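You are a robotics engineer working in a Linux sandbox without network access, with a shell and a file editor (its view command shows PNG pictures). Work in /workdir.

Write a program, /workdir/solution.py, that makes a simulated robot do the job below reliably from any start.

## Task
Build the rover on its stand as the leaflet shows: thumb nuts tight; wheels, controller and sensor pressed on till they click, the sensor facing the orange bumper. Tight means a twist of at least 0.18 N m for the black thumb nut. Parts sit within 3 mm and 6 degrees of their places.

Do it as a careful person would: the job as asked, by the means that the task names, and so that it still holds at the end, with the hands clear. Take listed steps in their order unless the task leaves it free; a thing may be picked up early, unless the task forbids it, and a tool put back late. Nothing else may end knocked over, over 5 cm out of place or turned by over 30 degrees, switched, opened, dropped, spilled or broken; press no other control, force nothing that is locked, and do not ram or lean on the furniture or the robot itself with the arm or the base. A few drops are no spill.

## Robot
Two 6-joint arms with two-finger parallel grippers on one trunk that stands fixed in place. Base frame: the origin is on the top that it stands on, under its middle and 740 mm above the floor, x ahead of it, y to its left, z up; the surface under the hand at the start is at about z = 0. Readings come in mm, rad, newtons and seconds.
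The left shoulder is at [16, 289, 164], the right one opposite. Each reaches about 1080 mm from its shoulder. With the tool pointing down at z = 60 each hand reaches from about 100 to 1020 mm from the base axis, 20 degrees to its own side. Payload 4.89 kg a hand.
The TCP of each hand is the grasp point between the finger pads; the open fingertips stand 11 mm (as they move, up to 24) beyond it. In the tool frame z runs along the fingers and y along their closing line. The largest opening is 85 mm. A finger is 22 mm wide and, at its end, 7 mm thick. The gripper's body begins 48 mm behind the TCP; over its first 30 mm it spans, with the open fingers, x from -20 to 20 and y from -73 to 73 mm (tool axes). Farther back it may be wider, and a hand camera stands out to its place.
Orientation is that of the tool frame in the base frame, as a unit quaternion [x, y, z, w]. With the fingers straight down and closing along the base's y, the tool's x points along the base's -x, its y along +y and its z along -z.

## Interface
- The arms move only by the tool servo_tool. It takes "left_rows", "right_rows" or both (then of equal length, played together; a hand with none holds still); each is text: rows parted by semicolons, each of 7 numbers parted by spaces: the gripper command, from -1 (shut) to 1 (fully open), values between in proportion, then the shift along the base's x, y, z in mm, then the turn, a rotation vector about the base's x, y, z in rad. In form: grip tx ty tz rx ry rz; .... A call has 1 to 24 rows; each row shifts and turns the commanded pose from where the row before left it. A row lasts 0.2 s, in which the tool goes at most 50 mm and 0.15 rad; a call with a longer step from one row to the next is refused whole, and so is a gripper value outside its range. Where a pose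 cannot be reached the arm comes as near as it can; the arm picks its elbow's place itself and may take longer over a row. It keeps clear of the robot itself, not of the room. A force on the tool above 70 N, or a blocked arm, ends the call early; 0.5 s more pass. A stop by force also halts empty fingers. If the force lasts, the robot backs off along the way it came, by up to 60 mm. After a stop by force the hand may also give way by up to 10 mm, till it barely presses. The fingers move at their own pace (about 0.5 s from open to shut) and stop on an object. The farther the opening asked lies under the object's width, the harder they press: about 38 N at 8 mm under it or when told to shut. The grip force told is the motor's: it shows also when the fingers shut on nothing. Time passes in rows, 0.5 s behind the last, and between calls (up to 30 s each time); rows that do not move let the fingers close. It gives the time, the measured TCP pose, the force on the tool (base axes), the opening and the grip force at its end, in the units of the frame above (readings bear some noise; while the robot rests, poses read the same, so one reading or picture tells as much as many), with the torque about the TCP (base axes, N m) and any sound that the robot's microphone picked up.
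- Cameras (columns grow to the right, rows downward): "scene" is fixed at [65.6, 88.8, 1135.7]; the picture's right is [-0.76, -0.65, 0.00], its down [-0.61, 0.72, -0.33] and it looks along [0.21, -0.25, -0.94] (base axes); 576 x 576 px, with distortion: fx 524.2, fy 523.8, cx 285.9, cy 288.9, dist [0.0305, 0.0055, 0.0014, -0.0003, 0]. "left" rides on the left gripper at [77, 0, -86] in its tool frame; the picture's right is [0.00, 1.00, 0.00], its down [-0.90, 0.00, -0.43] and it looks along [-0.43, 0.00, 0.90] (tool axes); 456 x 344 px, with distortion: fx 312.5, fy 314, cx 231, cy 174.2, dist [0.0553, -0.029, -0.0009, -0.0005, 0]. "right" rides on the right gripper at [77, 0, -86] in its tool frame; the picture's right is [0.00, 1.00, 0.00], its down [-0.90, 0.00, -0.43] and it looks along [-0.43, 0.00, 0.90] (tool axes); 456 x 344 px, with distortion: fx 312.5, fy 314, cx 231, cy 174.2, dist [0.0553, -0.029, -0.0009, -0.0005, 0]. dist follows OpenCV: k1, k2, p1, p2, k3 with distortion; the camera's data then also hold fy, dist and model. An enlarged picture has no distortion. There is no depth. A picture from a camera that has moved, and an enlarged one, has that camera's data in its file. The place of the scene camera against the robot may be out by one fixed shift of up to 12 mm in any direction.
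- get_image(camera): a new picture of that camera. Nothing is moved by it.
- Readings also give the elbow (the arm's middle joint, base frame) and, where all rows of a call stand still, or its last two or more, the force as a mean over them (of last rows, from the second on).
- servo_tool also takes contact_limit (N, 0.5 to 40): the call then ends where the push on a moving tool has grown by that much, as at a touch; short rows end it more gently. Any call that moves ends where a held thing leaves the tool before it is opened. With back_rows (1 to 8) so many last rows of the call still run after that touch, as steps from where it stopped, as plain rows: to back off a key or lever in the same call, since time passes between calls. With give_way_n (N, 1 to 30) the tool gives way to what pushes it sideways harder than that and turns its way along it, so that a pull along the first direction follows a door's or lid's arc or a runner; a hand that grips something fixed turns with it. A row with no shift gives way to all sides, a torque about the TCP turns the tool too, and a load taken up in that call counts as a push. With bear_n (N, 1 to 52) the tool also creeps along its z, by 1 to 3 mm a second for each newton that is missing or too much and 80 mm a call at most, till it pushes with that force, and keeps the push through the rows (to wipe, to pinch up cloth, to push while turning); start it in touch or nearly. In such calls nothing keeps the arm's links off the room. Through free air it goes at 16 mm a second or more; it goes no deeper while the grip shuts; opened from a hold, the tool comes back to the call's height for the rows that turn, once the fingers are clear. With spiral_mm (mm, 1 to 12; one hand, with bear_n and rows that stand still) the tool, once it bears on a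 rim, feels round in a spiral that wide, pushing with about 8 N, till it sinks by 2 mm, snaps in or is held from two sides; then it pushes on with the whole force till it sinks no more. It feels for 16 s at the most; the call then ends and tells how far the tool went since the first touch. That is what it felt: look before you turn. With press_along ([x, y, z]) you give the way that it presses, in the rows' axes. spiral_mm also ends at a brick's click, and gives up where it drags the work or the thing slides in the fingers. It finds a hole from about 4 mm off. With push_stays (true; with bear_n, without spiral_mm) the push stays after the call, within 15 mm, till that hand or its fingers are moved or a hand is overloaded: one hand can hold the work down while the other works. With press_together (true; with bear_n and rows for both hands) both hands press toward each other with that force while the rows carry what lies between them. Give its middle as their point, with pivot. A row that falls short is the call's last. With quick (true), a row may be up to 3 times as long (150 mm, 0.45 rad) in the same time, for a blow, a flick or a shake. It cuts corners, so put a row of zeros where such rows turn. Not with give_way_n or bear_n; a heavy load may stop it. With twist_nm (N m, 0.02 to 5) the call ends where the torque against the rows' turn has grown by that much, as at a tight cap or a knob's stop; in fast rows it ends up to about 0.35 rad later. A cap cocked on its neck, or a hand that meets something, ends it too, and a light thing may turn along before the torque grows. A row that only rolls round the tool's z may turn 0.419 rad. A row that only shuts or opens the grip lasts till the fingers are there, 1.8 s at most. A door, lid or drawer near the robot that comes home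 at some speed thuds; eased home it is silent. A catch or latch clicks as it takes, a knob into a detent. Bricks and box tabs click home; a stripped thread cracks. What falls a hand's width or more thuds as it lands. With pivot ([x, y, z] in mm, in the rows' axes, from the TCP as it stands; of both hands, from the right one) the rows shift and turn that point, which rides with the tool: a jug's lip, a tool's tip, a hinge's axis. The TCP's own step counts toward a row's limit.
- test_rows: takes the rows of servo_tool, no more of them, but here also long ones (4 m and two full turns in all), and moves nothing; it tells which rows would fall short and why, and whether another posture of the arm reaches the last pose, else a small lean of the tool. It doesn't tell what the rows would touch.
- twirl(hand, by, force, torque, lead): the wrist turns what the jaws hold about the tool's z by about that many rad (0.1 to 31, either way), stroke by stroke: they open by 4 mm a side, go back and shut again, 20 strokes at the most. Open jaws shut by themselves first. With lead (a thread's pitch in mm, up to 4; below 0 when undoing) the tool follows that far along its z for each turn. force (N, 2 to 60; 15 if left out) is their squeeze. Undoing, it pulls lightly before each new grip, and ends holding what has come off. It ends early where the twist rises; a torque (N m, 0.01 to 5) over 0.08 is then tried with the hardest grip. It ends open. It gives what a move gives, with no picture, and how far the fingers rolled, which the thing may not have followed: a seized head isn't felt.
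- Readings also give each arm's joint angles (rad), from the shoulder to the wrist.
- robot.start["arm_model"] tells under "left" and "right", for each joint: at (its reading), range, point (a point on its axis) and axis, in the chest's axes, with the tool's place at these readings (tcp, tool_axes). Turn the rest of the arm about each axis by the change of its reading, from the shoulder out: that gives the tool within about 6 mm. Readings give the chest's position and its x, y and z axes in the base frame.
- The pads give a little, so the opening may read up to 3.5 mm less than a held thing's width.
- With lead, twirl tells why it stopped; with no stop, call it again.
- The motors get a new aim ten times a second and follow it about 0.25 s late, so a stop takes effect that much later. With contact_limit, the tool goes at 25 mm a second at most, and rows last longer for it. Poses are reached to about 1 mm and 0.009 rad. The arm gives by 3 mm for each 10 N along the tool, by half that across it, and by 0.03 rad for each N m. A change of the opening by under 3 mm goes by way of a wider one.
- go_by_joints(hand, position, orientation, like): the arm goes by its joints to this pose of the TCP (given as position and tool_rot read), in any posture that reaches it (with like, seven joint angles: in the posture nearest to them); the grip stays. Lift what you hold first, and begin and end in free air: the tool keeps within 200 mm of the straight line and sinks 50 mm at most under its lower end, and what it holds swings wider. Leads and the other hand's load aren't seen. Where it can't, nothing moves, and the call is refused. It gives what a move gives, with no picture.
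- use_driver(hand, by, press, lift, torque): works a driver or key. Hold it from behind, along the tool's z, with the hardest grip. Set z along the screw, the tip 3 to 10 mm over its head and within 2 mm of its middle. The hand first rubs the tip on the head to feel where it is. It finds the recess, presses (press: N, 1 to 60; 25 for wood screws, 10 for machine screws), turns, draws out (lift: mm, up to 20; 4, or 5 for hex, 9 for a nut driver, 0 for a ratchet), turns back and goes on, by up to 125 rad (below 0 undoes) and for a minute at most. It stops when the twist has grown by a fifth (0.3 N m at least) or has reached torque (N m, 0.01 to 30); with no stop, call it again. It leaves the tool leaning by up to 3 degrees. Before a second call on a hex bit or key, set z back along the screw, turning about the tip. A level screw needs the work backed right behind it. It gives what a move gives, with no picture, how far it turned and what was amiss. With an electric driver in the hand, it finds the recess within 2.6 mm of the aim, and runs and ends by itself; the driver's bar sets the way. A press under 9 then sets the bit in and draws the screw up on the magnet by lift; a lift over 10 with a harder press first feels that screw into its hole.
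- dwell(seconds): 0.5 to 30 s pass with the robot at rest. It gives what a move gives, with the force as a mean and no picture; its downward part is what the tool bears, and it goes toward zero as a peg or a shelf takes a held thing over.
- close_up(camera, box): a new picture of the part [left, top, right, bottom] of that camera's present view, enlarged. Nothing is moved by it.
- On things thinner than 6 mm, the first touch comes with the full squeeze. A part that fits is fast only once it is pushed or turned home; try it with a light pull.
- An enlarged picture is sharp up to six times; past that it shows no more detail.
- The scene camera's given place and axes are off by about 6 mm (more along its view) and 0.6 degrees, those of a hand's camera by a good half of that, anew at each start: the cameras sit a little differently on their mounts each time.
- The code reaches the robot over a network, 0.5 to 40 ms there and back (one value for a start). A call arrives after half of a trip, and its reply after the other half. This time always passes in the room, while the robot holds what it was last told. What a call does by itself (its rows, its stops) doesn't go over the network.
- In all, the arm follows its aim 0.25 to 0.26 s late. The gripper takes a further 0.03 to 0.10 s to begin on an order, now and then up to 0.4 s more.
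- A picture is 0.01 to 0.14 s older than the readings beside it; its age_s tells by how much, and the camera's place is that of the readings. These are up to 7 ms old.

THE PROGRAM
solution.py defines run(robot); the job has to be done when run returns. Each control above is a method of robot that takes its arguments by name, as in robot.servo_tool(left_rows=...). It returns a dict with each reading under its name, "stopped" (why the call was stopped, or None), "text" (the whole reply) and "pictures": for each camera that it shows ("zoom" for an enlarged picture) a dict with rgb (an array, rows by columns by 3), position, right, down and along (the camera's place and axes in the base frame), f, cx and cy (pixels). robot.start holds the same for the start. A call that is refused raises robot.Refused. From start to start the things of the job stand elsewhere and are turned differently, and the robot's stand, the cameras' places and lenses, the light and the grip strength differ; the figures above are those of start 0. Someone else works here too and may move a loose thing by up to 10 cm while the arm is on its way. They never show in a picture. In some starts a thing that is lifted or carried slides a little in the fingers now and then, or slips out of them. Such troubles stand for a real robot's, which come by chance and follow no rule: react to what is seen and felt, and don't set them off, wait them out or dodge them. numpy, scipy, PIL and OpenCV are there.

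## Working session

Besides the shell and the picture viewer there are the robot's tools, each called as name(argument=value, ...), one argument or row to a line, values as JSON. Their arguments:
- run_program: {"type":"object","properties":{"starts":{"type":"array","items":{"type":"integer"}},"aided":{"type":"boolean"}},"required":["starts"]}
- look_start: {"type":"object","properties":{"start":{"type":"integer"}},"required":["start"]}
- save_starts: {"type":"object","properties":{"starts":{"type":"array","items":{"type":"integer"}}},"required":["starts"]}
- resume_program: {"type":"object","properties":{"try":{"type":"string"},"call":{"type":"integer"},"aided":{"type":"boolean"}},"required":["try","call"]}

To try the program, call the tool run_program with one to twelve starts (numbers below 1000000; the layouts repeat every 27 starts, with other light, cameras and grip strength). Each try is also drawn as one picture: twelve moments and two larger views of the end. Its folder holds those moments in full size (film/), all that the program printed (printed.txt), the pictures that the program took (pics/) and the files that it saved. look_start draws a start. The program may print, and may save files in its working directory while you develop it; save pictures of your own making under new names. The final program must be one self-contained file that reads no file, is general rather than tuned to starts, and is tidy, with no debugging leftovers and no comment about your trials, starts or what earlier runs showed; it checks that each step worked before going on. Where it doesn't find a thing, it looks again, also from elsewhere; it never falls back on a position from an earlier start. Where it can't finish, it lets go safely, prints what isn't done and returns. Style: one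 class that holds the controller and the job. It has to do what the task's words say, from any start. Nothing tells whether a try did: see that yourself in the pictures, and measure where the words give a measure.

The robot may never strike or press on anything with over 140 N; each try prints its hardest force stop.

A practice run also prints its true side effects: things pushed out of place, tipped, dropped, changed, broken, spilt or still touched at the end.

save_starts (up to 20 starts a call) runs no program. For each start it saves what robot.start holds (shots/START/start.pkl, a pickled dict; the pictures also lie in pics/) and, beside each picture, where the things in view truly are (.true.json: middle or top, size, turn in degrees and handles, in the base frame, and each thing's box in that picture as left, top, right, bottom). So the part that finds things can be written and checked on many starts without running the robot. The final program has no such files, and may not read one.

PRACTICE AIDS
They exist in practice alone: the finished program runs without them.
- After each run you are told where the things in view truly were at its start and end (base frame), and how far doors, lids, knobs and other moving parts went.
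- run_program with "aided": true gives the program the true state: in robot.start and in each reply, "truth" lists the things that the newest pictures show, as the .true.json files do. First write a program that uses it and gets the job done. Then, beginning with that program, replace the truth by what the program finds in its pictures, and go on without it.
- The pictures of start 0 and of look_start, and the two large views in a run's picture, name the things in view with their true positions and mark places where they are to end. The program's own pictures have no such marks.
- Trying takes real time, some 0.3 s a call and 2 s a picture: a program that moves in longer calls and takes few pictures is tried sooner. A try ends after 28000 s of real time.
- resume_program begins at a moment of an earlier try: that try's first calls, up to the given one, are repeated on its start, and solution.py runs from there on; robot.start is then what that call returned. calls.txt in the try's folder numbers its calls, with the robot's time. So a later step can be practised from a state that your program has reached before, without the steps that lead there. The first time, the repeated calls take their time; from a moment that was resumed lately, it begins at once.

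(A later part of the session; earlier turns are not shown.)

```bash
cd /workdir && cat src/a_head.py src/b_kit.py
```

```text
"""Builds the rover kit on its stand with two arms and their hand cameras.

Lengths are in mm. A pose is a 4 x 4 matrix. Every part is modelled as a few boxes and rods;
the same model serves to find the part in pictures and to keep the hands clear of it.
"""
import re
from collections import namedtuple
from functools import lru_cache, reduce
from itertools import islice, product
from types import SimpleNamespace

import cv2
import numpy as np
from scipy import ndimage, sparse
from scipy.optimize import least_squares
from scipy.sparse.csgraph import dijkstra
from scipy.spatial import ConvexHull
from scipy.spatial.transform import Rotation

Solid = namedtuple("Solid", "round frame half bevel paint")
View = namedtuple("View", "hand rgb camera f cx cy tool blockers")
Fit = namedtuple("Fit", "pose agreement shown support", defaults=(0.0, 0.0, 0.0))
Match = namedtuple("Match", "evidence share pose")
X, Y, Z = np.eye(3)
SIDES = (-1, 1)


# ---------------------------------------------------------------- poses and solids

def pose(position=(0, 0, 0), turn=(0, 0, 0)):
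    """The pose at a position, turned by a rotation vector in degrees."""
    matrix = np.eye(4)
    matrix[:3, :3] = Rotation.from_rotvec(np.radians(turn)).as_matrix()
    matrix[:3, 3] = position
    return matrix


def axes(y, z, position=(0, 0, 0)):
    """The pose with the given y and z axes."""
    matrix = np.eye(4)
    matrix[:3] = np.column_stack([np.cross(y, z), y, z, position])
    return matrix


def inverse(matrix):
    return np.linalg.inv(matrix)


def carry(matrix, points):
    return np.asarray(points, float) @ matrix[:3, :3].T + matrix[:3, 3]


def shifted(matrix, shift):
    return pose(shift) @ matrix


def turned(matrix, turn):
    """The pose turned about its own origin by a rotation vector in base axes, in degrees."""
    return pose(matrix[:3, 3], turn) @ pose(-matrix[:3, 3]) @ matrix


def turn_between(start, end):
    return np.degrees(Rotation.from_matrix(end[:3, :3] @ start[:3, :3].T).as_rotvec())


def length(vectors):
    return np.linalg.norm(vectors, axis=-1)


def unit(vectors):
    return vectors / np.maximum(length(vectors), 1e-12)[..., None]


def angle(a, b):
    return np.degrees(np.arccos(np.clip(np.dot(a, b), -1, 1)))


def swing(a, b):
    """The least turn that takes the direction a to b."""
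    axis = np.cross(a, b)
    if length(axis) < 1e-6:
        axis = np.cross(a, Y if abs(a[1]) < 0.9 else X)
    return unit(axis) * angle(a, b)


def without_spin(matrix, model):
    """The pose with the origin and z axis of matrix that is turned the least from the model."""
    return shifted(turned(model, swing(model[:3, 2], matrix[:3, 2])), (matrix - model)[:3, 3])


def alike(matrices, model):
    """Which of the poses are within 35 degrees and 60 mm of the model."""
    facing = (matrices[..., :3, :3] * model[:3, :3]).sum((-1, -2)) > 1 + 2 * np.cos(np.radians(35))
    return facing & (length(matrices[..., :3, 3] - model[:3, 3]) < 60)


def wrap(degrees):
    return (degrees + 180) % 360 - 180


def from_segment(points, start, end):
    way = end - start
    share = np.clip(((points - start) * way).sum(-1) / (way * way).sum(-1), 0, 1)
    return length(points - start - share[..., None] * way)


def heading(degrees):
    return np.array([np.cos(np.radians(degrees)), np.sin(np.radians(degrees)), 0])


def box(centre, size, paint=None, bevel=0.0):
    return Solid(False, pose(centre), np.array(size) / 2, bevel, paint)


def rod(centre, axis, diameter, height, paint=None, bevel=0.0):
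    return Solid(True, pose(centre, swing(Z, axis)), np.array([diameter, diameter, height]) / 2, bevel, paint)


def placed(shape, matrix):
    return [solid._replace(frame=matrix @ solid.frame) for solid in shape]


def distance(solid, points):
    """The signed distance of points from a solid."""
    local = (points - solid.frame[:3, 3]) @ solid.frame[:3, :3]
    if solid.round:
        excess = np.stack([np.hypot(local[..., 0], local[..., 1]), abs(local[..., 2])], -1) - solid.half[1:]
    else:
        excess = abs(local) - solid.half
    return length(np.maximum(excess, 0)) + np.minimum(excess.max(-1), 0)


def skin(shape, gap):
    """Points on the surfaces of a shape, at most gap apart."""
    points = []
    for solid in shape:
        counts = np.ceil(2 * solid.half / gap).astype(int) + 1
        grid = np.stack(np.meshgrid(*[np.linspace(-1, 1, n) for n in counts]), -1).reshape(-1, 3)
        grid = grid[abs(grid).max(1) > 0.999]
        if solid.round:
            grid[:, :2] = unit(grid[:, :2]) * abs(grid[:, :2]).max(1)[:, None]
        points.append(carry(solid.frame, grid * solid.half))
    return np.concatenate(points)


def depths(shape, eye, directions):
    """How far each ray goes till it meets each solid; infinite where it misses."""
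    result = []
    for solid in shape:
        start = (eye - solid.frame[:3, 3]) @ solid.frame[:3, :3]
        way = directions @ solid.frame[:3, :3]
        way[abs(way) < 1e-9] = 1e-9
        half = solid.half - 0.3 * solid.bevel
        middle, spread = -start / way, half / abs(way)
        enter, leave = middle - spread, middle + spread
        if solid.round:
            a, b = (way[:, :2] ** 2).sum(1), way[:, :2] @ start[:2]
            root = b * b - a * (start[:2] @ start[:2] - half[0] ** 2)
            chord = np.sqrt(np.maximum(root, 0))
            enter = np.maximum((-b - chord) / a, enter[:, 2])
            leave = np.where(root > 0, np.minimum((-b + chord) / a, leave[:, 2]), -1)
        else:
            enter, leave = enter.max(1), leave.min(1)
        result.append(np.where((enter <= leave) & (enter > 0), enter, np.inf))
    return np.array(result).reshape(len(shape), len(directions))


def silhouette(solid, eye, gap):
    """Points on the outline of a solid as seen from the eye, with the outward normals there."""
    eye = carry(inverse(solid.frame), eye)
    half = np.maximum(solid.half - solid.bevel, 0)
    pieces = [np.zeros((0, 9))]

    def straight(corner, axis):
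        count = int(2 * (half @ axis) / gap)
        spots = (corner + np.outer((2 * np.arange(count) + 1) / max(count, 1) - 1, axis)) * half
        pieces.append(np.c_[spots, np.tile(np.r_[axis, corner], (count, 1))])

    if solid.round:
        around = np.linspace(0, 2 * np.pi, max(12, int(2 * np.pi * half[0] / gap)), endpoint=False)
        ring = np.c_[np.cos(around), np.sin(around), 0 * around]
        for side in SIDES:
            rim = ring[(ring @ eye > half[0]) != (side * eye[2] > half[2])] + side * Z
            pieces.append(np.c_[rim * half, np.cross(Z, rim), rim])
            if length(eye[:2]) > half[0]:
                tangent = np.arctan2(eye[1], eye[0]) + side * np.arccos(half[0] / length(eye[:2]))
                straight(heading(np.degrees(tangent)), Z)
    else:
        for (u, v, axis), a, b in product(((X, Y, Z), (Y, Z, X), (Z, X, Y)), SIDES, SIDES):
            if (a * eye @ u > half @ u) != (b * eye @ v > half @ v):
                straight(a * u + b * v, axis)
    points, along, outward = np.split(np.concatenate(pieces), 3, axis=1)
    normals = unit(np.cross(along, points - eye))
    normals *= np.where((normals * outward).sum(1) < 0, -1, 1)[:, None]
    return carry(solid.frame, points + solid.bevel * normals), normals @ solid.frame[:3, :3].T


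def visible_outline(shape, eye, gap, blockers=()):
    """The outline points of a shape that have another paint behind them, and which are not blocked."""
    pieces = [silhouette(solid, eye, gap) if solid.paint else (np.zeros((0, 3)),) * 2 for solid in shape]
    owner = np.repeat(np.arange(len(shape)), [len(piece[0]) for piece in pieces])
    points, normals = map(np.concatenate, zip(*pieces))
    sight = points + 0.15 * normals - eye
    met = depths(shape, eye, unit(sight))
    met[owner, np.arange(len(owner))] = np.inf
    paints = np.array([str(solid.paint) for solid in shape])
    blends = np.isfinite(met.min(0)) & (paints[met.argmin(0)] == paints[owner])
    keep = (met.min(0) > length(sight) - 0.3) & ~blends
    blocked = depths(blockers, eye, unit(sight[keep])).min(0, initial=np.inf) < length(sight[keep]) - 0.3
    return points[keep], normals[keep], ~blocked

# ---------------------------------------------------------------- the kit

PLATE_HEIGHT = 44.0
CORNERS = list(product(SIDES, SIDES))
STUDS = [np.array([89.0 * a, 34.0 * b, 0]) for a, b in CORNERS]

# The chassis' frame lies in the middle of the plate's top, with x pointing away from the bumper.
CHASSIS = [box((0, 0, -2), (200, 130, 4), "plate"), box((-104.6, 0, 3), (8.6, 110, 13.5), "orange", 2.5)]
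for a, b in CORNERS:
    CHASSIS += [
        box((4.7 * a, 28.5 * b, 0), (2, 45, 0.1), "copper"), box((17 * a, 50.6 * b, 0), (26, 2, 0.1), "copper"),
        rod((89 * a, 34 * b, 16), Z, 6, 32, "steel", 0.7),
        box((28.5 * a, 20.6 * b, 3.5), (13, 3, 7)), box((36.1 * a, 11 * b, 3.5), (3, 22, 7)),
        box((61 * a, 39 * b, 6.5), (36, 3, 13)), box((79.1 * a, 50.5 * b, 6.5), (3, 26, 13)),
        box((50.5 * a, 62.1 * b, 5), (15, 3, 10)), box((11.6 * a, 50.6 * b, 3.5), (3, 15, 7))]
STAND = [box((0, 0, -24), (150, 60, 40)), box((0, 0, -41), (170, 100, 6)), box((0, 0, -42), (22, 142, 4))]
RACK = [box((0, 0, 3), (60, 60, 6))] + [box((20 * side, 0, 9), (4, 60, 6)) for side in SIDES]

# The frame of each part lies in the middle of its main body.
SHAPES = {
    "chassis": CHASSIS,
    "battery": [box((0, 0, 0), (68, 37, 19), "blue", 3), box((0, 0, 9.5), (50, 28, 0.1), "white")],
    "motor": [box((13, 0, 0), (37, 19, 22), "yellow", 1.6), rod((-15.5, 0, 0), X, 18.7, 20, "steel"),
              rod((-28.5, 0, 0), X, 18.3, 6, "black", 0.5), rod((20.5, 14.85, 0), Y, 5.2, 10.7, "white")],
    "spacer": [rod((0, 0, 0), Z, 15, 23, "grey")]
    + [rod((0, 0, 11.5 * side), Z, size, thick, paint) for side in SIDES
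       for size, thick, paint in ((15, 0.1, "white"), (7, 0.2, "hole"))],
    "deck": [box((0, 0, 0), (200, 130, 4), "brown"), box((0, 0, 2), (200, 130, 0.1), "wood"),
             box((-27, 0, 22), (22, 22, 40), "black", 1.5), box((-27, 0, 46), (10, 10, 8), "grey")]
    + [rod(stud + 2 * Z, Z, 7.5, 0.2, "hole") for stud in STUDS]
    + [box((36, 30.1 * side, 5), (47.2, 3, 6), "black") for side in SIDES]
    + [box((36 + 22.1 * a, 24 * b, 5), (3, 9, 6), "black") for a, b in CORNERS],
    "nut": [rod((0, 0, 3.75), Z, 26, 10.5, "black", 0.8), rod((0, 0, -5.25), Z, 16, 7.5, "black"),
            rod((0, 0, 9), Z, 9, 0.1, "brass"), rod((0, 0, 9), Z, 6.6, 0.2, "hole"), rod((0, 0, -9), Z, 8, 0.1, "hole")],
    "wheel": [rod((0, 0, 0), Z, 56, 18, "black", 3), rod((0, 0, -11), Z, 11, 4, "red")]
    + [rod((0, 0, 9 * side), Z, 44, 0.1, "red") for side in SIDES],
    "controller": [box((0, 0, 0), (56, 40, 17), "green", 1), box((0, 2.6, 8.5), (15.4, 15.4, 0.1), "black")],
    "sensor": [box((0, 0, 0), (22, 46, 28), "teal", 1)]
    + [rod((15.2, 12.5 * side, 3), X, 16, 8.4, "steel", 0.8) for side in SIDES],
}

# ups: the part's axes that point up as it usually lies. marks: the paints by which it is spotted and
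# the radius of that patch. round: it is the same all round its z axis.
Kind = namedtuple("Kind", "count ups marks radius round")
KINDS = {
    "chassis": Kind(1, [Z], ["orange"], 10, False),
    "deck": Kind(1, [Z], ["wood"], 60, False),
    "battery": Kind(1, [Z], ["blue"], 30, False),
    "motor": Kind(4, [Z, -Z], ["yellow"], 15, False),
    "sensor": Kind(1, [Z], ["teal"], 18, False),
    "controller": Kind(1, [Z], ["green"], 26, False),
    "wheel": Kind(4, [X], ["black", "red"], 24, True),
    "nut": Kind(4, [Z], ["black"], 14, True),
    "spacer": Kind(4, [Z], ["white"], 8, True),
}
SKINS = {kind: skin(shape, 5) for kind, shape in SHAPES.items()}

# Pictures are balanced so that the mat has this colour. A paint is a range of log(red / green),
# of log(blue / green) and of log brightness, and the weight of its evidence.
MAT_COLOUR = np.array([90.0, 108.0, 78.0])
PAINTS = {
    "mat": (-0.24, -0.08, -0.38, -0.22, 3.5, 5.2, 1),
    "plate": (0.02, 0.15, -0.2, -0.04, 3.1, 4.8, 0.5),
    "orange": (0.42, 0.8, -1.8, -0.6, 3.6, 5.2, 2),
    "copper": (0.1, 0.4, -0.5, -0.25, 3.7, 5.5, 1),
    "steel": (-0.1, 0.14, -0.33, -0.04, 3.3, 5.6, 0.5),
    "blue": (-0.9, -0.15, 0.15, 0.7, 3.2, 5.0, 1.5),
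    "white": (0.03, 0.17, -0.25, -0.05, 4.7, 5.6, 1.5),
    "grey": (-0.08, 0.12, -0.34, -0.05, 3.7, 5.2, 0.5),
    "yellow": (0.08, 0.33, -1.8, -0.75, 3.4, 5.2, 1.5),
    "black": (-0.03, 0.25, -0.4, 0.0, 2.0, 4.15, 1),
    "hole": (-0.2, 0.9, -1.5, 0.0, 2.0, 4.4, 0.5),
    "brass": (0.1, 0.32, -0.85, -0.45, 4.0, 5.4, 3),
    "wood": (0.25, 0.38, -0.65, -0.38, 4.2, 5.4, 1),
    "brown": (0.2, 0.6, -1.0, -0.25, 2.5, 4.8, 0.5),
    "red": (0.45, 1.8, -0.7, 0.05, 2.5, 4.8, 1.5),
    "green": (-1.1, -0.3, -0.8, -0.3, 3.0, 4.9, 1.5),
    "teal": (-1.0, -0.35, -0.17, 0.08, 3.2, 5.1, 1.5),
}

# Where a part can be held: the point between the pads, their closing line, the width there and
# half the size of the patch that they can touch.
GRIPS = {
    "battery": [((0, 0, 0), Y, 37, (31, 0, 6.5)), ((0, 0, 0), X, 68, (0, 15, 6.5)), ((0, 0, 0), Z, 19, (31, 15, 0))],
    "motor": [((0, 0, 0), X, 63, (0, 6, 6)), ((13, -4, 0), Z, 22, (15, 4, 0))]
    + [((-17, 0, 0), np.roll(heading(a), 1), 18.7, (8, 0, 0)) for a in (0, 20, 90, 160)],
    "spacer": [((0, 0, 0), heading(a), 15, (0, 0, 11)) for a in range(0, 180, 15)],
    "deck": [((-27, 0, 18), X, 22, (0, 10, 16)), ((-27, 0, 18), Y, 22, (10, 0, 16))],
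    "nut": [((0, 0, 3), heading(a), 26, (0, 0, 4.5)) for a in range(0, 180, 15)],
    "wheel": [((0, 0, z), heading(a), 56, (0, 0, 2.5)) for a in range(0, 180, 15) for z in (3.5, -3.5)],
    "controller": [((0, 0, 0), Y, 40, (27, 0, 7.5)), ((0, 0, 0), X, 56, (0, 19, 7.5)), ((0, 0, 0), Z, 17, (27, 19, 0))],
    "sensor": [((0, 0, 2), Y, 46, (10, 0, 11)), ((0, 0, 0), Z, 28, (10, 22, 0))],
}
# How far the fingertips may go past that point, the firmest hold first.
GRIP_DEPTHS = {"wheel": (12, 7, 2), "sensor": (8, 4, 0)}
USUAL_DEPTHS = (6, 2, -2)
# The axes that can point up when a part is laid down on the mat.
ALL_AXES = [X, Y, Z, -X, -Y, -Z]
STABLE_UPS = {"battery": ALL_AXES, "motor": [Z, -Z, Y], "spacer": [Z, -Z, X], "deck": [Z], "nut": [Z, -Z, X],
              "wheel": [X, Z, -Z], "controller": ALL_AXES, "sensor": [Z, -Z, X, Y, -Y]}

# Turns after which a part still has nearly the same outline.
LOOKALIKES = {"battery": [180 * X], "motor": [90 * X, 180 * X, -90 * X], "nut": [180 * X], "controller": [180 * X],
              "sensor": [180 * X, 180 * Y, 180 * Z]}

# The parts that click home, and the push in newtons that they may be given.
CLICK_FORCES = {"wheel": 12, "controller": 22, "sensor": 22}
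# The twists in N m to which a thumb nut is turned: the second is for a grip too weak for the first.
NUT_TWISTS = (0.26, 0.21)
THREAD_PITCH = 1.0


def seat(name, kind, where, entry, way=-Z):
    """A part's place on the chassis; it goes in along way and is guided over the last entry mm."""
    return SimpleNamespace(name=name, kind=kind, where=where, way=way, entry=entry, part=None)


def leaflet():
    """The seats in the order of the leaflet's steps."""
    corners = [(("rear" if a > 0 else "front") + (" right" if b > 0 else " left"), a, b) for a, b in CORNERS]
    return [
        seat("battery", "battery", pose(9.5 * Z), 7),
        *(seat(f"{name} motor", "motor", axes(b * Y, a * b * Z, (45.5 * a, 50.55 * b, 11)), 13) for name, a, b in corners),
        *(seat(f"{name} spacer", "spacer", pose((89 * a, 34 * b, 11.5)), 32) for name, a, b in corners),
        seat("deck", "deck", pose(25 * Z), 9),
        *(seat(f"{name} thumb nut", "nut", pose((89 * a, 34 * b, 36)), 5) for name, a, b in corners),
        *(seat(f"{name} wheel", "wheel", axes(b * Z, b * Y, (66 * a, 75.3 * b, 11)), 9, -b * Y) for name, a, b in corners),
        seat("controller", "controller", pose((36, 0, 35.5), 90 * Z), 6),
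        seat("sensor", "sensor", pose((-27, 0, 81), 180 * Z), 8),
    ]


def same_poses(kind, where):
    """The poses in which a part looks and fits as it does in the given one."""
    spins = range(0, 360, 15) if KINDS[kind].round else (0, 180) if kind in ("battery", "controller") else (0,)
    flips = (0, 180) if kind == "spacer" else (0,)
    return [where @ pose(turn=flip * X) @ pose(turn=spin * Z) for flip in flips for spin in spins]


# ---------------------------------------------------------------- the hands

HANDS = {"left": 1, "right": -1}
OPEN = 85.0
ARM_STIFFNESS = 2.8
SHOULDER_HEIGHT, WRIST_OFFSET, WRIST_LINK, WRIST_LENGTH = 164.0, 133.0, 100.0, 242.0
HAND_BALLS = [((0, 0, -60), 55), ((0, 0, -150), 55), ((0, 0, -242), 50), ((77, 0, -100), 25),
              ((0, 50, -20), 15), ((0, -50, -20), 15)]
DOWN = axes(Y, -Z)
CAMERA_MOUNT = axes(unit(np.array([-0.9027, 0, -0.4303])), unit(np.array([-0.4303, 0, 0.9027])), (77, 0, -86))


def fingertip(opening):
    """How far the fingertips stand beyond the TCP."""
    return np.interp(opening, (0, 20, 40, 62, 85), (24, 23.7, 22.3, 18.4, 11))


def fingers(opening):
    tip, half = fingertip(opening), opening / 2
    return [box((0, side * y, tip - back), size) for side in SIDES for y, back, size in (
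        (half + 3.75, 19, (22, 7.5, 38)), (half + 9, 26, (14, 8, 24)),
        (half + 14, 48, (28, 28, 22)), (36, 73, (40, 72, 28)))]


@lru_cache(maxsize=None)
def hand_points(opening):
    """Points on the fingers, the gripper's body, the camera and the wrist."""
    shape = fingers(opening)
    body = [rod((0, 0, -175), Z, 90, 220), box((72, 0, -100), (66, 50, 46))]
    return np.concatenate([skin(shape[0::4] + shape[1::4], 4), skin(shape[2::4] + shape[3::4], 10), skin(body, 18)])


def lowest_point(holds, tools):
    """The height of the hand's lowest point; tools has a row of poses for each hold."""
    widths, lowest = np.array([hold.width for hold in holds]), np.full(tools.shape[:2], np.inf)
    for width in set(widths):
        points, rows = hand_points(width), tools[widths == width][..., 2, :]
        heights = (rows @ np.r_[point, 1] for point in points[ConvexHull(points).vertices])
        lowest[widths == width] = reduce(np.minimum, heights)
    return lowest


@lru_cache(maxsize=None)
def grasps(kind):
    """All ways to hold a part: the tool's pose in the part's frame, the width and a cost.

    Slanted fingers can also take it by a corner of their pads, which keeps them off the mat.
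    """
    result, grid = [], np.array(list(product(np.linspace(-1, 1, 9), repeat=3)))
    for (centre, closing, width, patch), side, slant in product(GRIPS[kind], SIDES, range(0, 360, 15)):
        approach = carry(pose(turn=slant * closing), X if abs(closing[2]) > 0.01 else Z)
        places = [(depth, 0, 0.8 * rank) for rank, depth in enumerate(GRIP_DEPTHS.get(kind, USUAL_DEPTHS))]
        places += [(2.5, 7.5 * corner, 2.0) for corner in SIDES if slant % 90]
        for depth, aside, cost in places:
            tips = axes(side * closing, approach, centre) @ pose((aside, 0, depth))
            touched = carry(inverse(tips), centre + grid * patch)
            touched = touched[(abs(touched[:, 0]) < 10.3) & (touched[:, 2] < -0.7)]
            if len(touched) and length(np.ptp(touched, axis=0)) > 3.5:
                result.append(SimpleNamespace(tool=backed(tips, fingertip(width)), width=width, cost=cost))
    return result


def pointing(yaw, pitch=0.0, position=(0, 0, 0)):
    """A tool pose with the fingers down; a pitch of 25 degrees makes the camera look straight down."""
    return pose(position, yaw * Z) @ DOWN @ pose(turn=pitch * Y)


def aimed(target, reach, yaw, pitch):
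    """The tool pose from which the camera looks at a point from the given distance."""
    tool = pointing(yaw, pitch)
    return shifted(tool, target - carry(tool @ CAMERA_MOUNT, reach * Z))


def backed(tool, by):
    return tool @ pose(-by * Z)


def distance_to(points, solids):
    """The least distance of the points from the solids, where that is under 8 mm."""
    least = 8.0
    low, high = points.min(0), points.max(0)
    for solid in solids:
        centre, extent = solid.frame[:3, 3], abs(solid.frame[:3, :3]) @ solid.half + 8
        if (centre + extent > low).all() and (centre - extent < high).all():
            near = points[(abs(points - centre) < extent).all(1)]
            least = distance(solid, near).min(initial=least)
    return least
```

```bash
cd /workdir && cat src/c_vision.py
```

```text
# ---------------------------------------------------------------- pictures

def project(view, points):
    local = carry(inverse(view.camera), points)
    return local[..., :2] / np.maximum(local[..., 2:], 1e-3) * view.f + (view.cx, view.cy)


def rays(view, pixels):
    flat = (np.asarray(pixels, float) - (view.cx, view.cy)) / view.f
    return unit(np.concatenate([flat, np.ones_like(flat[..., :1])], -1) @ view.camera[:3, :3].T)


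def on_level(view, pixels, height):
    way = rays(view, pixels)
    return view.camera[:3, 3] + way * ((height - view.camera[2, 3]) / way[..., 2:])


def sample(image, pixels):
    """The image's values at a 2-D array of pixels; NaN outside it."""
    return cv2.remap(image.astype(np.float32), pixels.astype(np.float32), None, cv2.INTER_LINEAR,
                     borderMode=cv2.BORDER_CONSTANT, borderValue=(np.nan,) * 4)


def find_edges(view, shape, where, reach):
    """Looks for a shape's outline within reach (mm) of where it should be.

    Gives the outline's points in the shape's frame, for each the plane through the eye in which
    its edge was seen (normal and offset), the number of points in sight and the number of all.
    """
    eye, back = view.camera[:3, 3], inverse(where)
    pixel = length(eye - where[:3, 3]) / view.f
    local, normals, clear = visible_outline(shape, carry(back, eye), max(0.8, 5 * pixel), placed(view.blockers, back))
    local, normals = local[clear], normals[clear]
    if not len(local):
        return local, local, np.zeros(0), 0, len(clear)
    points, normals = carry(where, local), normals @ where[:3, :3].T
    spots = project(view, points)
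    across = unit(project(view, points + normals) - spots)
    span = max(2.0, reach / pixel)
    steps = np.arange(-span - 3, span + 3.01, 0.5)
    profiles = sample(view.rgb, spots[:, None] + steps[:, None] * across[:, None])
    inside = np.isfinite(profiles).all((1, 2))
    profiles = np.nan_to_num(profiles)
    slope = length(ndimage.gaussian_filter1d(profiles, 1.6, axis=1, order=1))
    peaks = (slope >= np.roll(slope, 1, 1)) & (slope >= np.roll(slope, -1, 1)) & (abs(steps) < span)
    merit = peaks * slope / (ndimage.gaussian_filter1d(profiles.mean(2), 4, axis=1) + 20)
    merit *= np.exp(-0.5 * (steps / span) ** 2)
    rows, best = np.arange(len(spots)), np.clip(merit.argmax(1), 1, len(steps) - 2)
    before, at, after = (slope[rows, best + k] for k in (-1, 0, 1))
    offset = steps[best] + np.clip(0.25 * (before - after) / np.minimum(before - 2 * at + after, -1e-9), -1, 1)
    edges = spots + offset[:, None] * across
    planes = unit(np.cross(rays(view, edges + across[:, ::-1] * (-1, 1)), rays(view, edges)))
    found = inside & (merit[rows, best] > 0.02)
    return local[found], planes[found], planes[found] @ eye, int(inside.sum()), len(clear)


def fit_pose(views, shape, guess, slack, reaches=(3, 2, 1.2, 0.8), slack_axes=np.eye(3)):
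    """Fits a pose to the edges in the views; tells what share of the outline is in sight and agrees.

    slack says how far the pose may leave the guess: three shifts (mm) and three turns (degrees).
    """
    change, where = np.zeros(6), guess
    for reach in reaches:
        found = [find_edges(view, shape, where, reach) for view in views]
        local, planes, offsets = (np.concatenate([each[k] for each in found]) for k in range(3))
        if len(local) < 8:
            return Fit(guess)
        for _ in range(4):
            points = carry(where, local)
            misfit = (points * planes).sum(1) - offsets
            weights = 1 / (1 + (4 * misfit / reach) ** 2) / (0.3 * reach) ** 2 * min(1, 100 / len(local))
            lever = np.radians(np.cross(points - where[:3, 3], planes))
            slopes = np.c_[planes @ slack_axes, lever @ slack_axes]
            stiffness = 1 / np.square(slack)
            change -= np.linalg.solve(slopes.T * weights @ slopes + np.diag(stiffness),
                                      slopes.T @ (weights * misfit) + stiffness * change)
            where = shifted(turned(guess, slack_axes @ change[3:]), slack_axes @ change[:3])
    pixel = max(length(view.camera[:3, 3] - where[:3, 3]) / view.f for view in views)
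    in_sight, total = (sum(each[k] for each in found) for k in (3, 4))
    agreeing = (abs(misfit) < max(0.45, 0.7 * pixel)).sum()
    return Fit(where, agreeing / in_sight, in_sight / total, 2 * agreeing - in_sight)


def fit_camera(views, guesses):
    """Finds how a hand's camera truly sits on its mount from several views of the chassis.

    guesses hold the chassis' pose as each view alone shows it. Gives the correction of the
    camera's pose, the chassis' pose and the median misfit of the edges.
    """
    def unpack(values):
        return pose(values[:3], values[3:6]), shifted(turned(level, values[9] * Z), values[6:9])

    def misfits(values):
        correction, chassis = unpack(values)
        each = [(carry(inverse(view.camera @ correction) @ chassis, local) * planes).sum(1)
                for view, (local, planes) in zip(views, found)]
        return np.concatenate(each + [0.02 * values])

    level = turned(guesses[0], swing(guesses[0][:3, 2], Z))
    values, seen, wheres = np.zeros(10), views, guesses
    for reach in (1.5, 2, 1, 0.8):
        found = [find_edges(view, CHASSIS, where, reach) for view, where in zip(seen, wheres)]
        found = [(each[0], each[1] @ view.camera[:3, :3]) for view, each in zip(seen, found)]
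        result = least_squares(misfits, values, loss="soft_l1" if seen is views else "cauchy", f_scale=reach / 4)
        values = result.x
        correction, chassis = unpack(values)
        seen, wheres = [view._replace(camera=view.camera @ correction) for view in views], [chassis] * len(views)
    return correction, chassis, np.median(abs(result.fun))


def tones(rgb):
    logs = np.log(rgb + 8)
    return np.stack([logs[..., 0] - logs[..., 1], logs[..., 2] - logs[..., 1], logs.mean(-1)], -1)


def likeness(tone, paint):
    """How well each pixel fits a paint, from 0 to 1."""
    low, high = np.reshape(PAINTS[paint][:6], (3, 2)).T
    excess = np.maximum(np.maximum(low - tone, tone - high), 0) / (0.06, 0.06, 0.15)
    return np.nan_to_num(np.exp(-(excess ** 2).sum(-1)))


def pixel_grid(columns, rows):
    return np.stack(np.meshgrid(columns, rows), -1).astype(float)


def cover(view, solids):
    """The mask of the pixels that the solids take up."""
    mask = np.zeros(view.rgb.shape[:2], np.uint8)
    for solid in solids:
        points = skin([solid], solid.half[0] / 1.5 if solid.round else 2 * solid.half.max())
        points = points[(points - view.camera[:3, 3]) @ view.camera[:3, 2] > 5]
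        if len(points) > 2:
            cv2.fillConvexPoly(mask, cv2.convexHull(project(view, points).clip(-9999, 9999).astype(np.int32)), 1)
    return cv2.dilate(mask, np.ones((5, 5), np.uint8)) > 0


def spot_marks(view, kind, hidden):
    """The pixels at which a patch of the kind's paints and size stands out, the clearest first."""
    tone = tones(cv2.blur(view.rgb, (2, 2)))
    patch = np.max([likeness(tone, paint) for paint in KINDS[kind].marks], 0) * ~hidden
    size = KINDS[kind].radius * view.f / length(on_level(view, (view.cx, view.cy), 20) - view.camera[:3, 3])
    response = cv2.GaussianBlur(patch, (0, 0), 0.7 * size) - cv2.GaussianBlur(patch, (0, 0), 1.4 * size)
    peaks = (response == ndimage.maximum_filter(response, int(3 * size) + 1)) & (response > 0.07)
    return np.argwhere(peaks)[np.argsort(-response[peaks])][:, ::-1]


def resting(kind, up, yaw=0.0, floor=0.0):
    """The pose of a part that lies at the origin with the given axis pointing up."""
    turn = pose(turn=yaw * Z) @ pose(turn=swing(up, Z))
    return shifted(turn, (floor - carry(turn, SKINS[kind])[:, 2].min()) * Z)


def levelled(kind, where):
    """The pose made exact if the part lies nearly flat."""
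    if KINDS[kind].round and abs(where[2, 2]) < 0.9:
        where = where @ pose(turn=np.degrees(np.arctan2(where[2, 1], where[2, 0])) * Z)
    for up in STABLE_UPS[kind]:
        if angle(where[2, :3], up) < 3:
            where, sunk = turned(where, swing(where[:3, :3] @ up, Z)), resting(kind, up)[2, 3] - where[2, 3]
            return shifted(where, sunk * (abs(sunk) < 2) * Z)
    return where


def match(view, kind, pixel, postures, reach):
    """Tries postures of a part within reach (mm) of a pixel against the picture's colours.

    Gives for each of them its evidence, the share that this is of a full fit, and its best pose.
    """
    shape = [solid for solid in SHAPES[kind] if solid.paint and solid.half[:2].max() > 2.5]
    eye, radius = view.camera[:3, 3], length(SKINS[kind]).max()
    scale = view.f / ((on_level(view, pixel, postures[0][2, 3]) - eye) @ view.camera[:3, 2])
    stride, inner = 1.2 * radius * scale / 20, np.arange(-20, 21)
    margin = int(reach * scale / stride) + 1
    outer = np.arange(-20 - margin, 21 + margin)
    field = pixel + stride * pixel_grid(outer, outer)
    tone = tones(sample(cv2.GaussianBlur(view.rgb, (0, 0), max(0.4, 0.3 * stride)), field))
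    blocked = depths(view.blockers, eye, rays(view, field).reshape(-1, 3)).min(0, initial=np.inf)
    seen = np.isfinite(tone[..., 0])
    seen &= blocked.reshape(seen.shape) > length(on_level(view, field, postures[0][2, 3]) - eye)
    mat = likeness(tone, "mat")
    paints = np.array([solid.paint for solid in shape])
    fits = {paint: likeness(tone, paint) for paint in set(paints)}
    evidence = {paint: (seen * (PAINTS[paint][6] * (2 * fit - 1) - mat * (1 - fit))).astype(np.float32)
                for paint, fit in fits.items()}
    sight = rays(view, pixel + stride * pixel_grid(inner, inner)).reshape(-1, 3)
    results = []
    for posture in postures:
        met = depths(placed(shape, shifted(posture, on_level(view, pixel, posture[2, 3]) * (1, 1, 0))), eye, sight)
        shown = np.where(np.isfinite(met.min(0)), paints[met.argmin(0)], "").reshape(len(inner), -1)
        total = sum(cv2.matchTemplate(evidence[paint], (shown == paint).astype(np.float32), cv2.TM_CCORR)
                    for paint in evidence)
        full = sum(PAINTS[paint][6] * (shown == paint).sum() for paint in evidence)
        best = np.array(np.unravel_index(total.argmax(), total.shape)[::-1]) - margin
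        spot = on_level(view, pixel + stride * best, posture[2, 3])
        results.append(Match(total.max(), total.max() / full, shifted(posture, spot * (1, 1, 0))))
    return results


def best_matches(view, kind, pixel, postures, reach):
    return sorted(match(view, kind, pixel, postures, reach), key=lambda each: -each.evidence)


def quality(fit):
    """How well a part was seen, from 0 to 1."""
    return fit.agreement * min(1.0, fit.shown / 0.6)


def spoke_contrast(view, where):
    """How strongly the side of a wheel that faces the camera shows six spokes."""
    side = np.sign((view.camera[:3, 3] - where[:3, 3]) @ where[:3, 2])
    around = np.arange(0, 360, 5)
    rings = [[radius * heading(a) + 8.7 * side * Z for a in around] for radius in (12, 14.5, 17)]
    shades = np.log(sample(view.rgb[..., 0], project(view, carry(where, rings))) + 8)
    return abs(np.nan_to_num(shades - np.nanmean(shades)) @ np.exp(6j * np.radians(around))).mean() / len(around)


def likeliest(views, kind, fit):
    """The fit, or that of a pose with nearly the same outline if the views speak clearly for it.

    A wheel that shows only edge-on counts as not surely seen.
    """
    if kind == "wheel":
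        facing = [unit(view.camera[:3, 3] - fit.pose[:3, 3]) @ fit.pose[:3, 2] for view in views]
        best = np.argmax(np.abs(facing))
        if abs(facing[best]) < 0.22:
            return fit._replace(agreement=min(fit.agreement, 0.7))
        wrong = (spoke_contrast(views[best], fit.pose) > 0.2 * abs(facing[best])) != (facing[best] > 0)
        return fit._replace(pose=fit.pose @ pose(turn=180 * wrong * X))
    rivals = [fit_pose(views, SHAPES[kind], fit.pose @ pose(turn=turn), (1.5, 1.5, 1.5, 0.5, 0.5, 1))
              for turn in LOOKALIKES.get(kind, ())]
    return max([fit] + [rival for rival in rivals if rival.support > 1.08 * fit.support + 4],
               key=lambda each: each.support)


def locate(views, kind, point):
    """The fits of a part near a point in several views, whichever way it lies; the best supported first."""
    def judge(turns, centre, reach):
        postures = [shifted(turn, centre[2] * Z) for turn in turns]
        matches = [match(view, kind, project(view, centre), postures, reach) for view in views]
        ranked = sorted(zip(turns, zip(*matches)), key=lambda pair: -sum(each.evidence for each in pair[1]))
        return [(turn, meeting_point([each.pose[:3, 3] for each in found])) for turn, found in ranked]

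    def meeting_point(seen):
        eyes = np.array([view.camera[:3, 3] for view in views])
        ways = unit(np.array(seen) - eyes)
        across = np.eye(3) - ways[:, :, None] * ways[:, None]
        return np.linalg.solve(across.sum(0) + 1e-3 * np.eye(3), (across @ eyes[..., None]).sum(0)[:, 0] + 1e-3 * point)

    def apart(a, b):
        return angle(a[:3, 2], b[:3, 2]) if KINDS[kind].round else length(turn_between(a, b))

    def refined(turn, centre, nudges, tilt):
        for size in (14, 7):
            turn, centre = judge([pose(turn=size * np.array(nudge)) @ turn for nudge in nudges], centre, 8)[0]
        return fit_pose(views, SHAPES[kind], shifted(turn, centre), (4, 4, 4, tilt, tilt, 8), (5, 3, 2, 1.5, 1, 0.8))

    if KINDS[kind].round:
        ups = [np.roll(heading(tilt), 2) for tilt in range(0, 181, 30)]
    else:
        ups = [unit(np.array(up)) for up in product((-1.0, 0, 1), repeat=3) if 0 < np.count_nonzero(up) < 3]
    ranked = judge([pose(turn=yaw * Z) @ pose(turn=swing(up, Z)) for up in ups for yaw in range(0, 360, 20)], point, 30)
    leads = []
    for turn, centre in ranked:
        if len(leads) < 6 and all(apart(turn, other) > 35 for other, _ in leads):
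            leads.append((turn, centre))
    fits = [refined(*lead, list(product((-1, 0, 1), repeat=3)), 8) for lead in leads]
    for up in STABLE_UPS[kind]:
        fits.append(refined(*next(lead for lead in ranked if lead[0][2, :3] @ up > 0.999), (0 * Z, Z, -Z), 2))
    return sorted(fits, key=lambda fit: -fit.support)
```

```bash
cd /workdir && sed -n 1,290p src/d_ctrl.py
```

```text
# ---------------------------------------------------------------- the robot and the job

CELL = 5.0
GROUND = np.concatenate([pixel_grid(np.arange(-150, 800, CELL), np.arange(-750, 750, CELL)),
                         np.zeros((300, 190, 1))], -1)
# How far ahead and to the side parts are looked for, and how far the hands may go.
WORK_AREA = (620.0, 560.0)
HAND_LIMITS = (640.0, 660.0)
CLUTTER_HEIGHT = 280.0
LOOSE_HEIGHT = 62.0
FULL_FRAME = (0, 0, 456, 344)
# How well a part must be seen to count as surely known; a mounted one ranks above all that is seen.
SURE, MOUNTED = 0.74, 2.0
LOOK_BACK = 85.0
# The point on the chassis that the camera looks at, its distance, and the tool's yaw and pitch.
CALIBRATION_VIEWS = [(0, 0, 270, 50, 10), (30, -80, 250, 0, 0), (20, 90, 260, 0, 30), (-60, 0, 230, -70, 25),
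                     (70, 0, 240, -90, -20), (0, 0, 260, -135, 5), (0, 0, 300, -60, 15), (0, 0, 330, 20, -15),
                     (0, 0, 250, -110, 30)]


def cells(points):
    """The index of the ground cells under the points."""
    index = np.round((points[..., :2] - GROUND[0, 0, :2]) / CELL).astype(int)
    return index[..., 1].clip(0, GROUND.shape[0] - 1), index[..., 0].clip(0, GROUND.shape[1] - 1)


def cheapest_path(cost, start, end):
    """Closely spaced points on a smooth path over the ground that keeps a map of costs low."""
    cost = cost[::2, ::2]
    ids = np.arange(cost.size).reshape(cost.shape)
    pairs = ((ids[:, :-1], ids[:, 1:], 1), (ids[:-1], ids[1:], 1),
             (ids[:-1, :-1], ids[1:, 1:], 1.41), (ids[1:, :-1], ids[:-1, 1:], 1.41))
    a, b = (np.concatenate([pair[k].ravel() for pair in pairs]) for k in (0, 1))
    lengths = np.concatenate([np.full(pair[0].size, pair[2]) for pair in pairs])
    graph = sparse.coo_matrix((lengths * (cost.flat[a] + cost.flat[b]), (a, b)), (cost.size, cost.size))
    first, last = (ids[tuple(index // 2 for index in cells(point))] for point in (start, end))
    onward = dijkstra(graph, directed=False, indices=last, return_predecessors=True)[1]
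    nodes = [first]
    while nodes[-1] != last:
        nodes.append(onward[nodes[-1]])
    corners = np.array([start, *GROUND[::2, ::2].reshape(-1, 3)[nodes[1:-1]], end]) * (1, 1, 0)
    smooth = ndimage.gaussian_filter1d(np.pad(corners, ((8, 8), (0, 0)), "reflect", reflect_type="odd"), 2, axis=0)
    return resample(smooth[8:-8], np.arange(len(corners)), max(40, len(corners)))


def resample(values, marks, count):
    """The rows of values at count places that are evenly spaced along their rising marks."""
    places = np.linspace(marks[0], marks[-1], count)
    return np.column_stack([np.interp(places, marks, column) for column in values.T])


class RoverBuilder:
    """Controls both arms and does the job."""

    def __init__(self, robot):
        self.robot = robot
        self.reading = robot.start
        self.bases = {hand: np.array(robot.start["arm_model"][hand]["point"][0]) * (1, 1, 0) for hand in HANDS}
        self.aim = {hand: self.read_pose(hand) for hand in HANDS}
        self.opening = {hand: OPEN for hand in HANDS}
        self.adrift = set(HANDS)
        self.parked = set()
        self.correction = {hand: np.eye(4) for hand in HANDS}
        self.mat_colours = {hand: [] for hand in HANDS}
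        self.chassis = None
        self.chassis_by_hand = {}
        self.parts = []
        self.lost = []
        self.racks = []
        self.held = None
        self.sounds = []
        self.failed_grips = []
        self.laid = []
        self.ground_seen = np.zeros(GROUND.shape[:2], bool)
        self.ground_free = np.zeros(GROUND.shape[:2], bool)
        self.clutter = np.full(GROUND.shape[:2], -np.inf)
        self.seats = leaflet()

    # ------------------------------------------------------------ moving

    def read_pose(self, hand):
        turn = Rotation.from_quat(self.reading[f"{hand}_tool_rot"]).as_rotvec()
        return pose(self.reading[f"{hand}_position"], np.degrees(turn))

    def rows(self, hand, poses, start):
        grip = np.clip(self.opening[hand] / (OPEN / 2) - 1, -1, 1)
        steps = [np.r_[grip, b[:3, 3] - a[:3, 3], np.radians(turn_between(a, b))]
                 for a, b in zip([start] + poses, poses)]
        return {f"{hand}_rows": ";".join(" ".join(f"{value:.5f}" for value in step) for step in steps)}

    def take(self, reading):
        self.reading = reading
        self.sounds += re.findall(r"heard: (.*)", reading["text"])

    def lose_track(self, hand):
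        """Notes that the commanded pose is no longer known exactly; the next picture will tell it."""
        self.aim[hand] = self.read_pose(hand)
        self.adrift.add(hand)

    def follow(self, hand, poses, **options):
        """Moves the tool through closely spaced poses; tells whether it got to the last one."""
        self.parked.discard(hand)
        for first in range(0, len(poses), 24):
            batch = poses[first:first + 24]
            self.take(self.robot.servo_tool(**self.rows(hand, batch, self.aim[hand]), **options))
            self.aim[hand] = batch[-1]
            if self.reading["stopped"] or length(self.read_pose(hand)[:3, 3] - batch[-1][:3, 3]) > 15:
                self.lose_track(hand)
                return False
        return True

    def arm_bearing(self, hand, tools):
        """The direction of the arm's plane, and the wrist's place as seen from the arm's base."""
        wrist = (tools[..., :3, 3] - WRIST_LENGTH * tools[..., :3, 2] - self.bases[hand]) * (1, 1, 0)
        offset = HANDS[hand] * np.arcsin(WRIST_OFFSET / np.maximum(length(wrist), WRIST_OFFSET))
        return np.degrees(np.arctan2(wrist[..., 1], wrist[..., 0]) + offset), wrist

    def roll(self, hand, tools):
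        """About how far the arm's last joint is turned in these tool poses."""
        x, z = tools[..., :3, 0], tools[..., :3, 2]
        upright = -(x + x[..., 2:] / np.maximum(1 - z[..., 2:], 1e-6) * z)
        return wrap(np.degrees(np.arctan2(upright[..., 1], upright[..., 0])) - self.arm_bearing(hand, tools)[0])

    def blend(self, hand, start, end, stations, step):
        """Poses through stations (x, y, z and the share of the turn that is done), a row apart each.

        The tool turns the way that the arm's last joint allows.
        """
        (lean0, roll0), (lean1, roll1) = ((swing(-Z, tool[:3, 2]), self.roll(hand, tool)) for tool in (start, end))

        def poses_at(places):
            tools = np.tile(np.eye(4), (len(places), 1, 1))
            leans = Rotation.from_rotvec(np.radians(lean0 + places[:, 3:] * (lean1 - lean0)))
            tools[:, :3, 3], tools[:, :3, :3] = places[:, :3], leans.as_matrix()
            yaws = roll0 + places[:, 3] * (roll1 - roll0) + self.arm_bearing(hand, tools @ DOWN)[0]
            turns = leans * Rotation.from_rotvec(np.outer(np.radians(yaws), Z))
            tools[:, :3, :3] = turns.as_matrix()
            return tools @ DOWN, np.degrees((turns[1:] * turns[:-1].inv()).magnitude())

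        fine = resample(stations, np.arange(len(stations)), 8 * len(stations) + 50)
        effort = np.maximum(length(np.diff(fine[:, :3], axis=0)) / step, poses_at(fine)[1] / 7.8) + 1e-9
        return list(poses_at(resample(fine, np.r_[0, effort.cumsum()], int(effort.sum() + 2)))[0][1:])

    def line(self, hand, start, end, step=30.0):
        return self.blend(hand, start, end, np.array([[*start[:3, 3], 0], [*end[:3, 3], 1]]), step)

    def move(self, hand, end, step=30.0, **options):
        return self.follow(hand, self.line(hand, self.aim[hand], end, step), **options)

    def set_fingers(self, hand, opening):
        self.opening[hand] = opening
        self.follow(hand, [self.aim[hand]])
        return self.reading[f"{hand}_opening"]

    def rest(self, seconds=0.5):
        self.take(self.robot.dwell(seconds=seconds))

    def headroom(self, hand, tools):
        """About how far the arm stays from folding up and from meeting its own shoulder or the mast."""
        bearing, side = np.radians(self.arm_bearing(hand, tools)[0]), HANDS[hand]
        inward = side * np.stack([np.sin(bearing), -np.cos(bearing), 0 * bearing], -1)
        foot, shoulder = self.bases[hand], self.bases[hand] + SHOULDER_HEIGHT * Z
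        wrist = tools[..., :3, 3] - WRIST_LENGTH * tools[..., :3, 2]
        forearm_end = wrist + side * WRIST_LINK * unit(np.cross(tools[..., :3, 2], inward)) - WRIST_OFFSET * inward
        margins = [length(forearm_end - shoulder) - 160, 790 - length(forearm_end - shoulder),
                   from_segment(0 * Z, foot, forearm_end * (1, 1, 0)) - 160]
        for point, radius in HAND_BALLS:
            centre = tools[..., :3, :3] @ point + tools[..., :3, 3]
            margins += [from_segment(centre, shoulder, shoulder + WRIST_OFFSET * inward) - radius - 103,
                        from_segment(centre, foot, shoulder) - radius - 103, length(centre[..., :2]) - radius - 60]
        return np.min(margins, 0)

    def strain(self, hand, tools):
        """A cost for how awkward tool poses are for an arm."""
        roll, room = self.roll(hand, tools), self.headroom(hand, tools)
        lean = np.degrees(np.arccos(np.clip(-tools[..., 2, 2], -1, 1)))
        crossing = np.maximum(0, -HANDS[hand] * tools[..., 1, 3] - 130) / 40
        cost = 0.04 * lean + (roll / 200) ** 2 + np.maximum(0, 15 - room) / 5 + crossing
        wrist = tools[..., :3, 3] - WRIST_LENGTH * tools[..., :3, 2]
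        outside = (np.maximum(abs(wrist), abs(tools[..., :3, 3]))[..., :2] > HAND_LIMITS).any(-1)
        return np.where((abs(roll) > 165) | (room < -35) | (lean > 62) | outside, np.inf, cost)

    def intrusion(self, points):
        """How deep points reach into the space over large things that are not part of the kit."""
        return (self.clutter[cells(points[points[:, 2] < CLUTTER_HEIGHT])]).max(initial=0)

    def route(self, hand, start, end, load=None, direct=True):
        """Poses that lead from start to end, over the parts and round the clutter.

        load holds points, in the tool's frame, of what the hand carries. A load goes slowly and
        low. Unless it is direct, the route keeps to bare mat where it can.
        """
        empty = load is None
        tops = np.full(GROUND.shape[:2], 0.0 if not empty else LOOSE_HEIGHT if self.chassis is not None else 130.0)
        if self.chassis is not None:
            spots = skin(self.solids(), 5)
            np.maximum.at(tops, cells(spots), spots[:, 2])
        size = 0 if empty else length(load[:, :2]).max()
        awkward = (np.maximum(0, 310 - length(GROUND - self.bases[hand])) / 12 + np.maximum(0, 220 - length(GROUND)) / 12
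                   + np.maximum(0, self.clutter + max(size, 90) + 15) / 15 * (min(start[2, 3], end[2, 3]) < 300))
        upright = np.tile(DOWN, GROUND.shape[:2] + (1, 1))
        upright[..., :3, 3] = GROUND + 150 * Z
        awkward += np.clip(20 - self.headroom(hand, upright), 0, 80) / 10
        if not direct:
            awkward += ndimage.maximum_filter(tops, int(2 * (size + 15) / CELL)) / 14
        path = cheapest_path(1 + awkward, start[:3, 3], end[:3, 3])
        freedom = np.cumsum(1 / (0.3 + awkward[cells(path)]) ** 2)
        share = (freedom - freedom[0]) / (freedom[-1] - freedom[0])
        path[:, 2] = np.linspace(start[2, 3], end[2, 3], len(path)) if empty else 0
        points = hand_points(OPEN if empty else round(self.opening[hand] + 12))[::3]
        points = points if empty else np.r_[points, load[::2]]
        tops = ndimage.maximum_filter(tops, 7) + 11
        turns = [start] + self.blend(hand, start, end, np.c_[path, share], 8)
        lifts = [max(0, (tops[cells(spots)] - spots[:, 2]).max()) for spots in (carry(tool, points) for tool in turns)]
        places = np.array([tool[:3, 3] for tool in turns])
        nearest = length(path[:, None, :2] - places[None, :, :2])
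        heights = (places[:, 2] + lifts - np.maximum(nearest - 8, 0))[:, 1:].max(1)
        path[:, 2] = np.maximum(path[:, 2], heights)
        stations = np.r_[[[*start[:3, 3], 0]], np.c_[path, share], [[*end[:3, 3], 1]]]
        return self.blend(hand, start, end, stations, 38 if empty else 22)

    def reachable(self, hand, poses):
        """Asks the robot whether the arm gets through the poses, from where it stands now."""
        picks = np.unique(np.linspace(0, len(poses) - 1, 24).round().astype(int))
        try:
            reply = self.robot.test_rows(**self.rows(hand, [poses[k] for k in picks], self.aim[hand]))
        except self.robot.Refused:
            return False
        return "fall short" not in reply["text"]

    def make_way(self, hand):
        """Parks the other arm."""
        for other in set(HANDS) - self.parked - {hand}:
            self.park(other)

    def park(self, hand):
        self.opening[hand] = OPEN
        self.travel(hand, pointing(45 * HANDS[hand], 0, (360, 600 * HANDS[hand], 340)))
        self.parked.add(hand)

    def travel(self, hand, end):
        return self.follow(hand, self.route(hand, self.aim[hand], end))

    def visit(self, hand, end):
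        """Takes the empty hand to a pose for a look, if it can get there."""
        self.make_way(hand)
        poses = self.route(hand, self.aim[hand], end)
        if not self.reachable(hand, poses):
            return False
        self.opening[hand] = OPEN
        return self.follow(hand, poses + [end] * 2)

    # ------------------------------------------------------------ looking

    def solids(self, without=None):
        """Everything known on the table, in the base frame."""
        things = [solid for part in self.parts if part is not without and part is not self.held
                  for solid in placed(SHAPES[part.kind], self.pose_of(part))]
        return things + self.racks + (placed(CHASSIS + STAND, self.chassis) if self.chassis is not None else [])

    def pose_of(self, part):
        return part.pose if part.seat is None else self.chassis @ part.seat.where

    def picture(self, hand, points=None, margin=12.0):
        """A picture by the hand's camera, enlarged round the given points; None if they are out of view."""
        frame = FULL_FRAME
        if points is not None:
            whole = View(hand, None, self.aim[hand] @ CAMERA_MOUNT, 313.0, 231.0, 174.0, None, None)
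            pixels = project(whole, points).clip(0, FULL_FRAME[2:])
            low, high = pixels.min(0), pixels.max(0)
            if (high - low).min() < 2:
                return None
            border = margin * whole.f / length(points.mean(0) - whole.camera[:3, 3]) + 4
            half = np.minimum(max(((high - low) / 2 + border) / (4, 3)).clip(10) * np.array([4, 3]), (228, 172))
            middle = ((low + high) / 2).clip(half, FULL_FRAME[2:] - half)
            frame = np.r_[middle - half, middle + half]
        shot = self.robot.close_up(camera=hand, box=[int(value) for value in frame])["pictures"]["zoom"]
        camera = np.eye(4)
        camera[:3, :3] = Rotation.from_matrix(np.array([shot["right"], shot["down"], shot["along"]]).T).as_matrix()
        camera[:3, 3] = shot["position"]
        tool = camera @ inverse(CAMERA_MOUNT)
        if hand in self.adrift:
            self.aim[hand] = tool
            self.adrift.discard(hand)
        rgb = np.asarray(shot["rgb"], np.float32)
        red, green, blue = rgb.reshape(-1, 3).T
        mat = (green > 1.04 * red) & (green < 1.6 * red) & (green > 1.06 * blue) & (green > 40)
        if points is None and (mat.mean() > 0.25 or not self.mat_colours[hand]):
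            self.mat_colours[hand].append(np.median(rgb.reshape(-1, 3)[mat], 0) if mat.any() else MAT_COLOUR)
```

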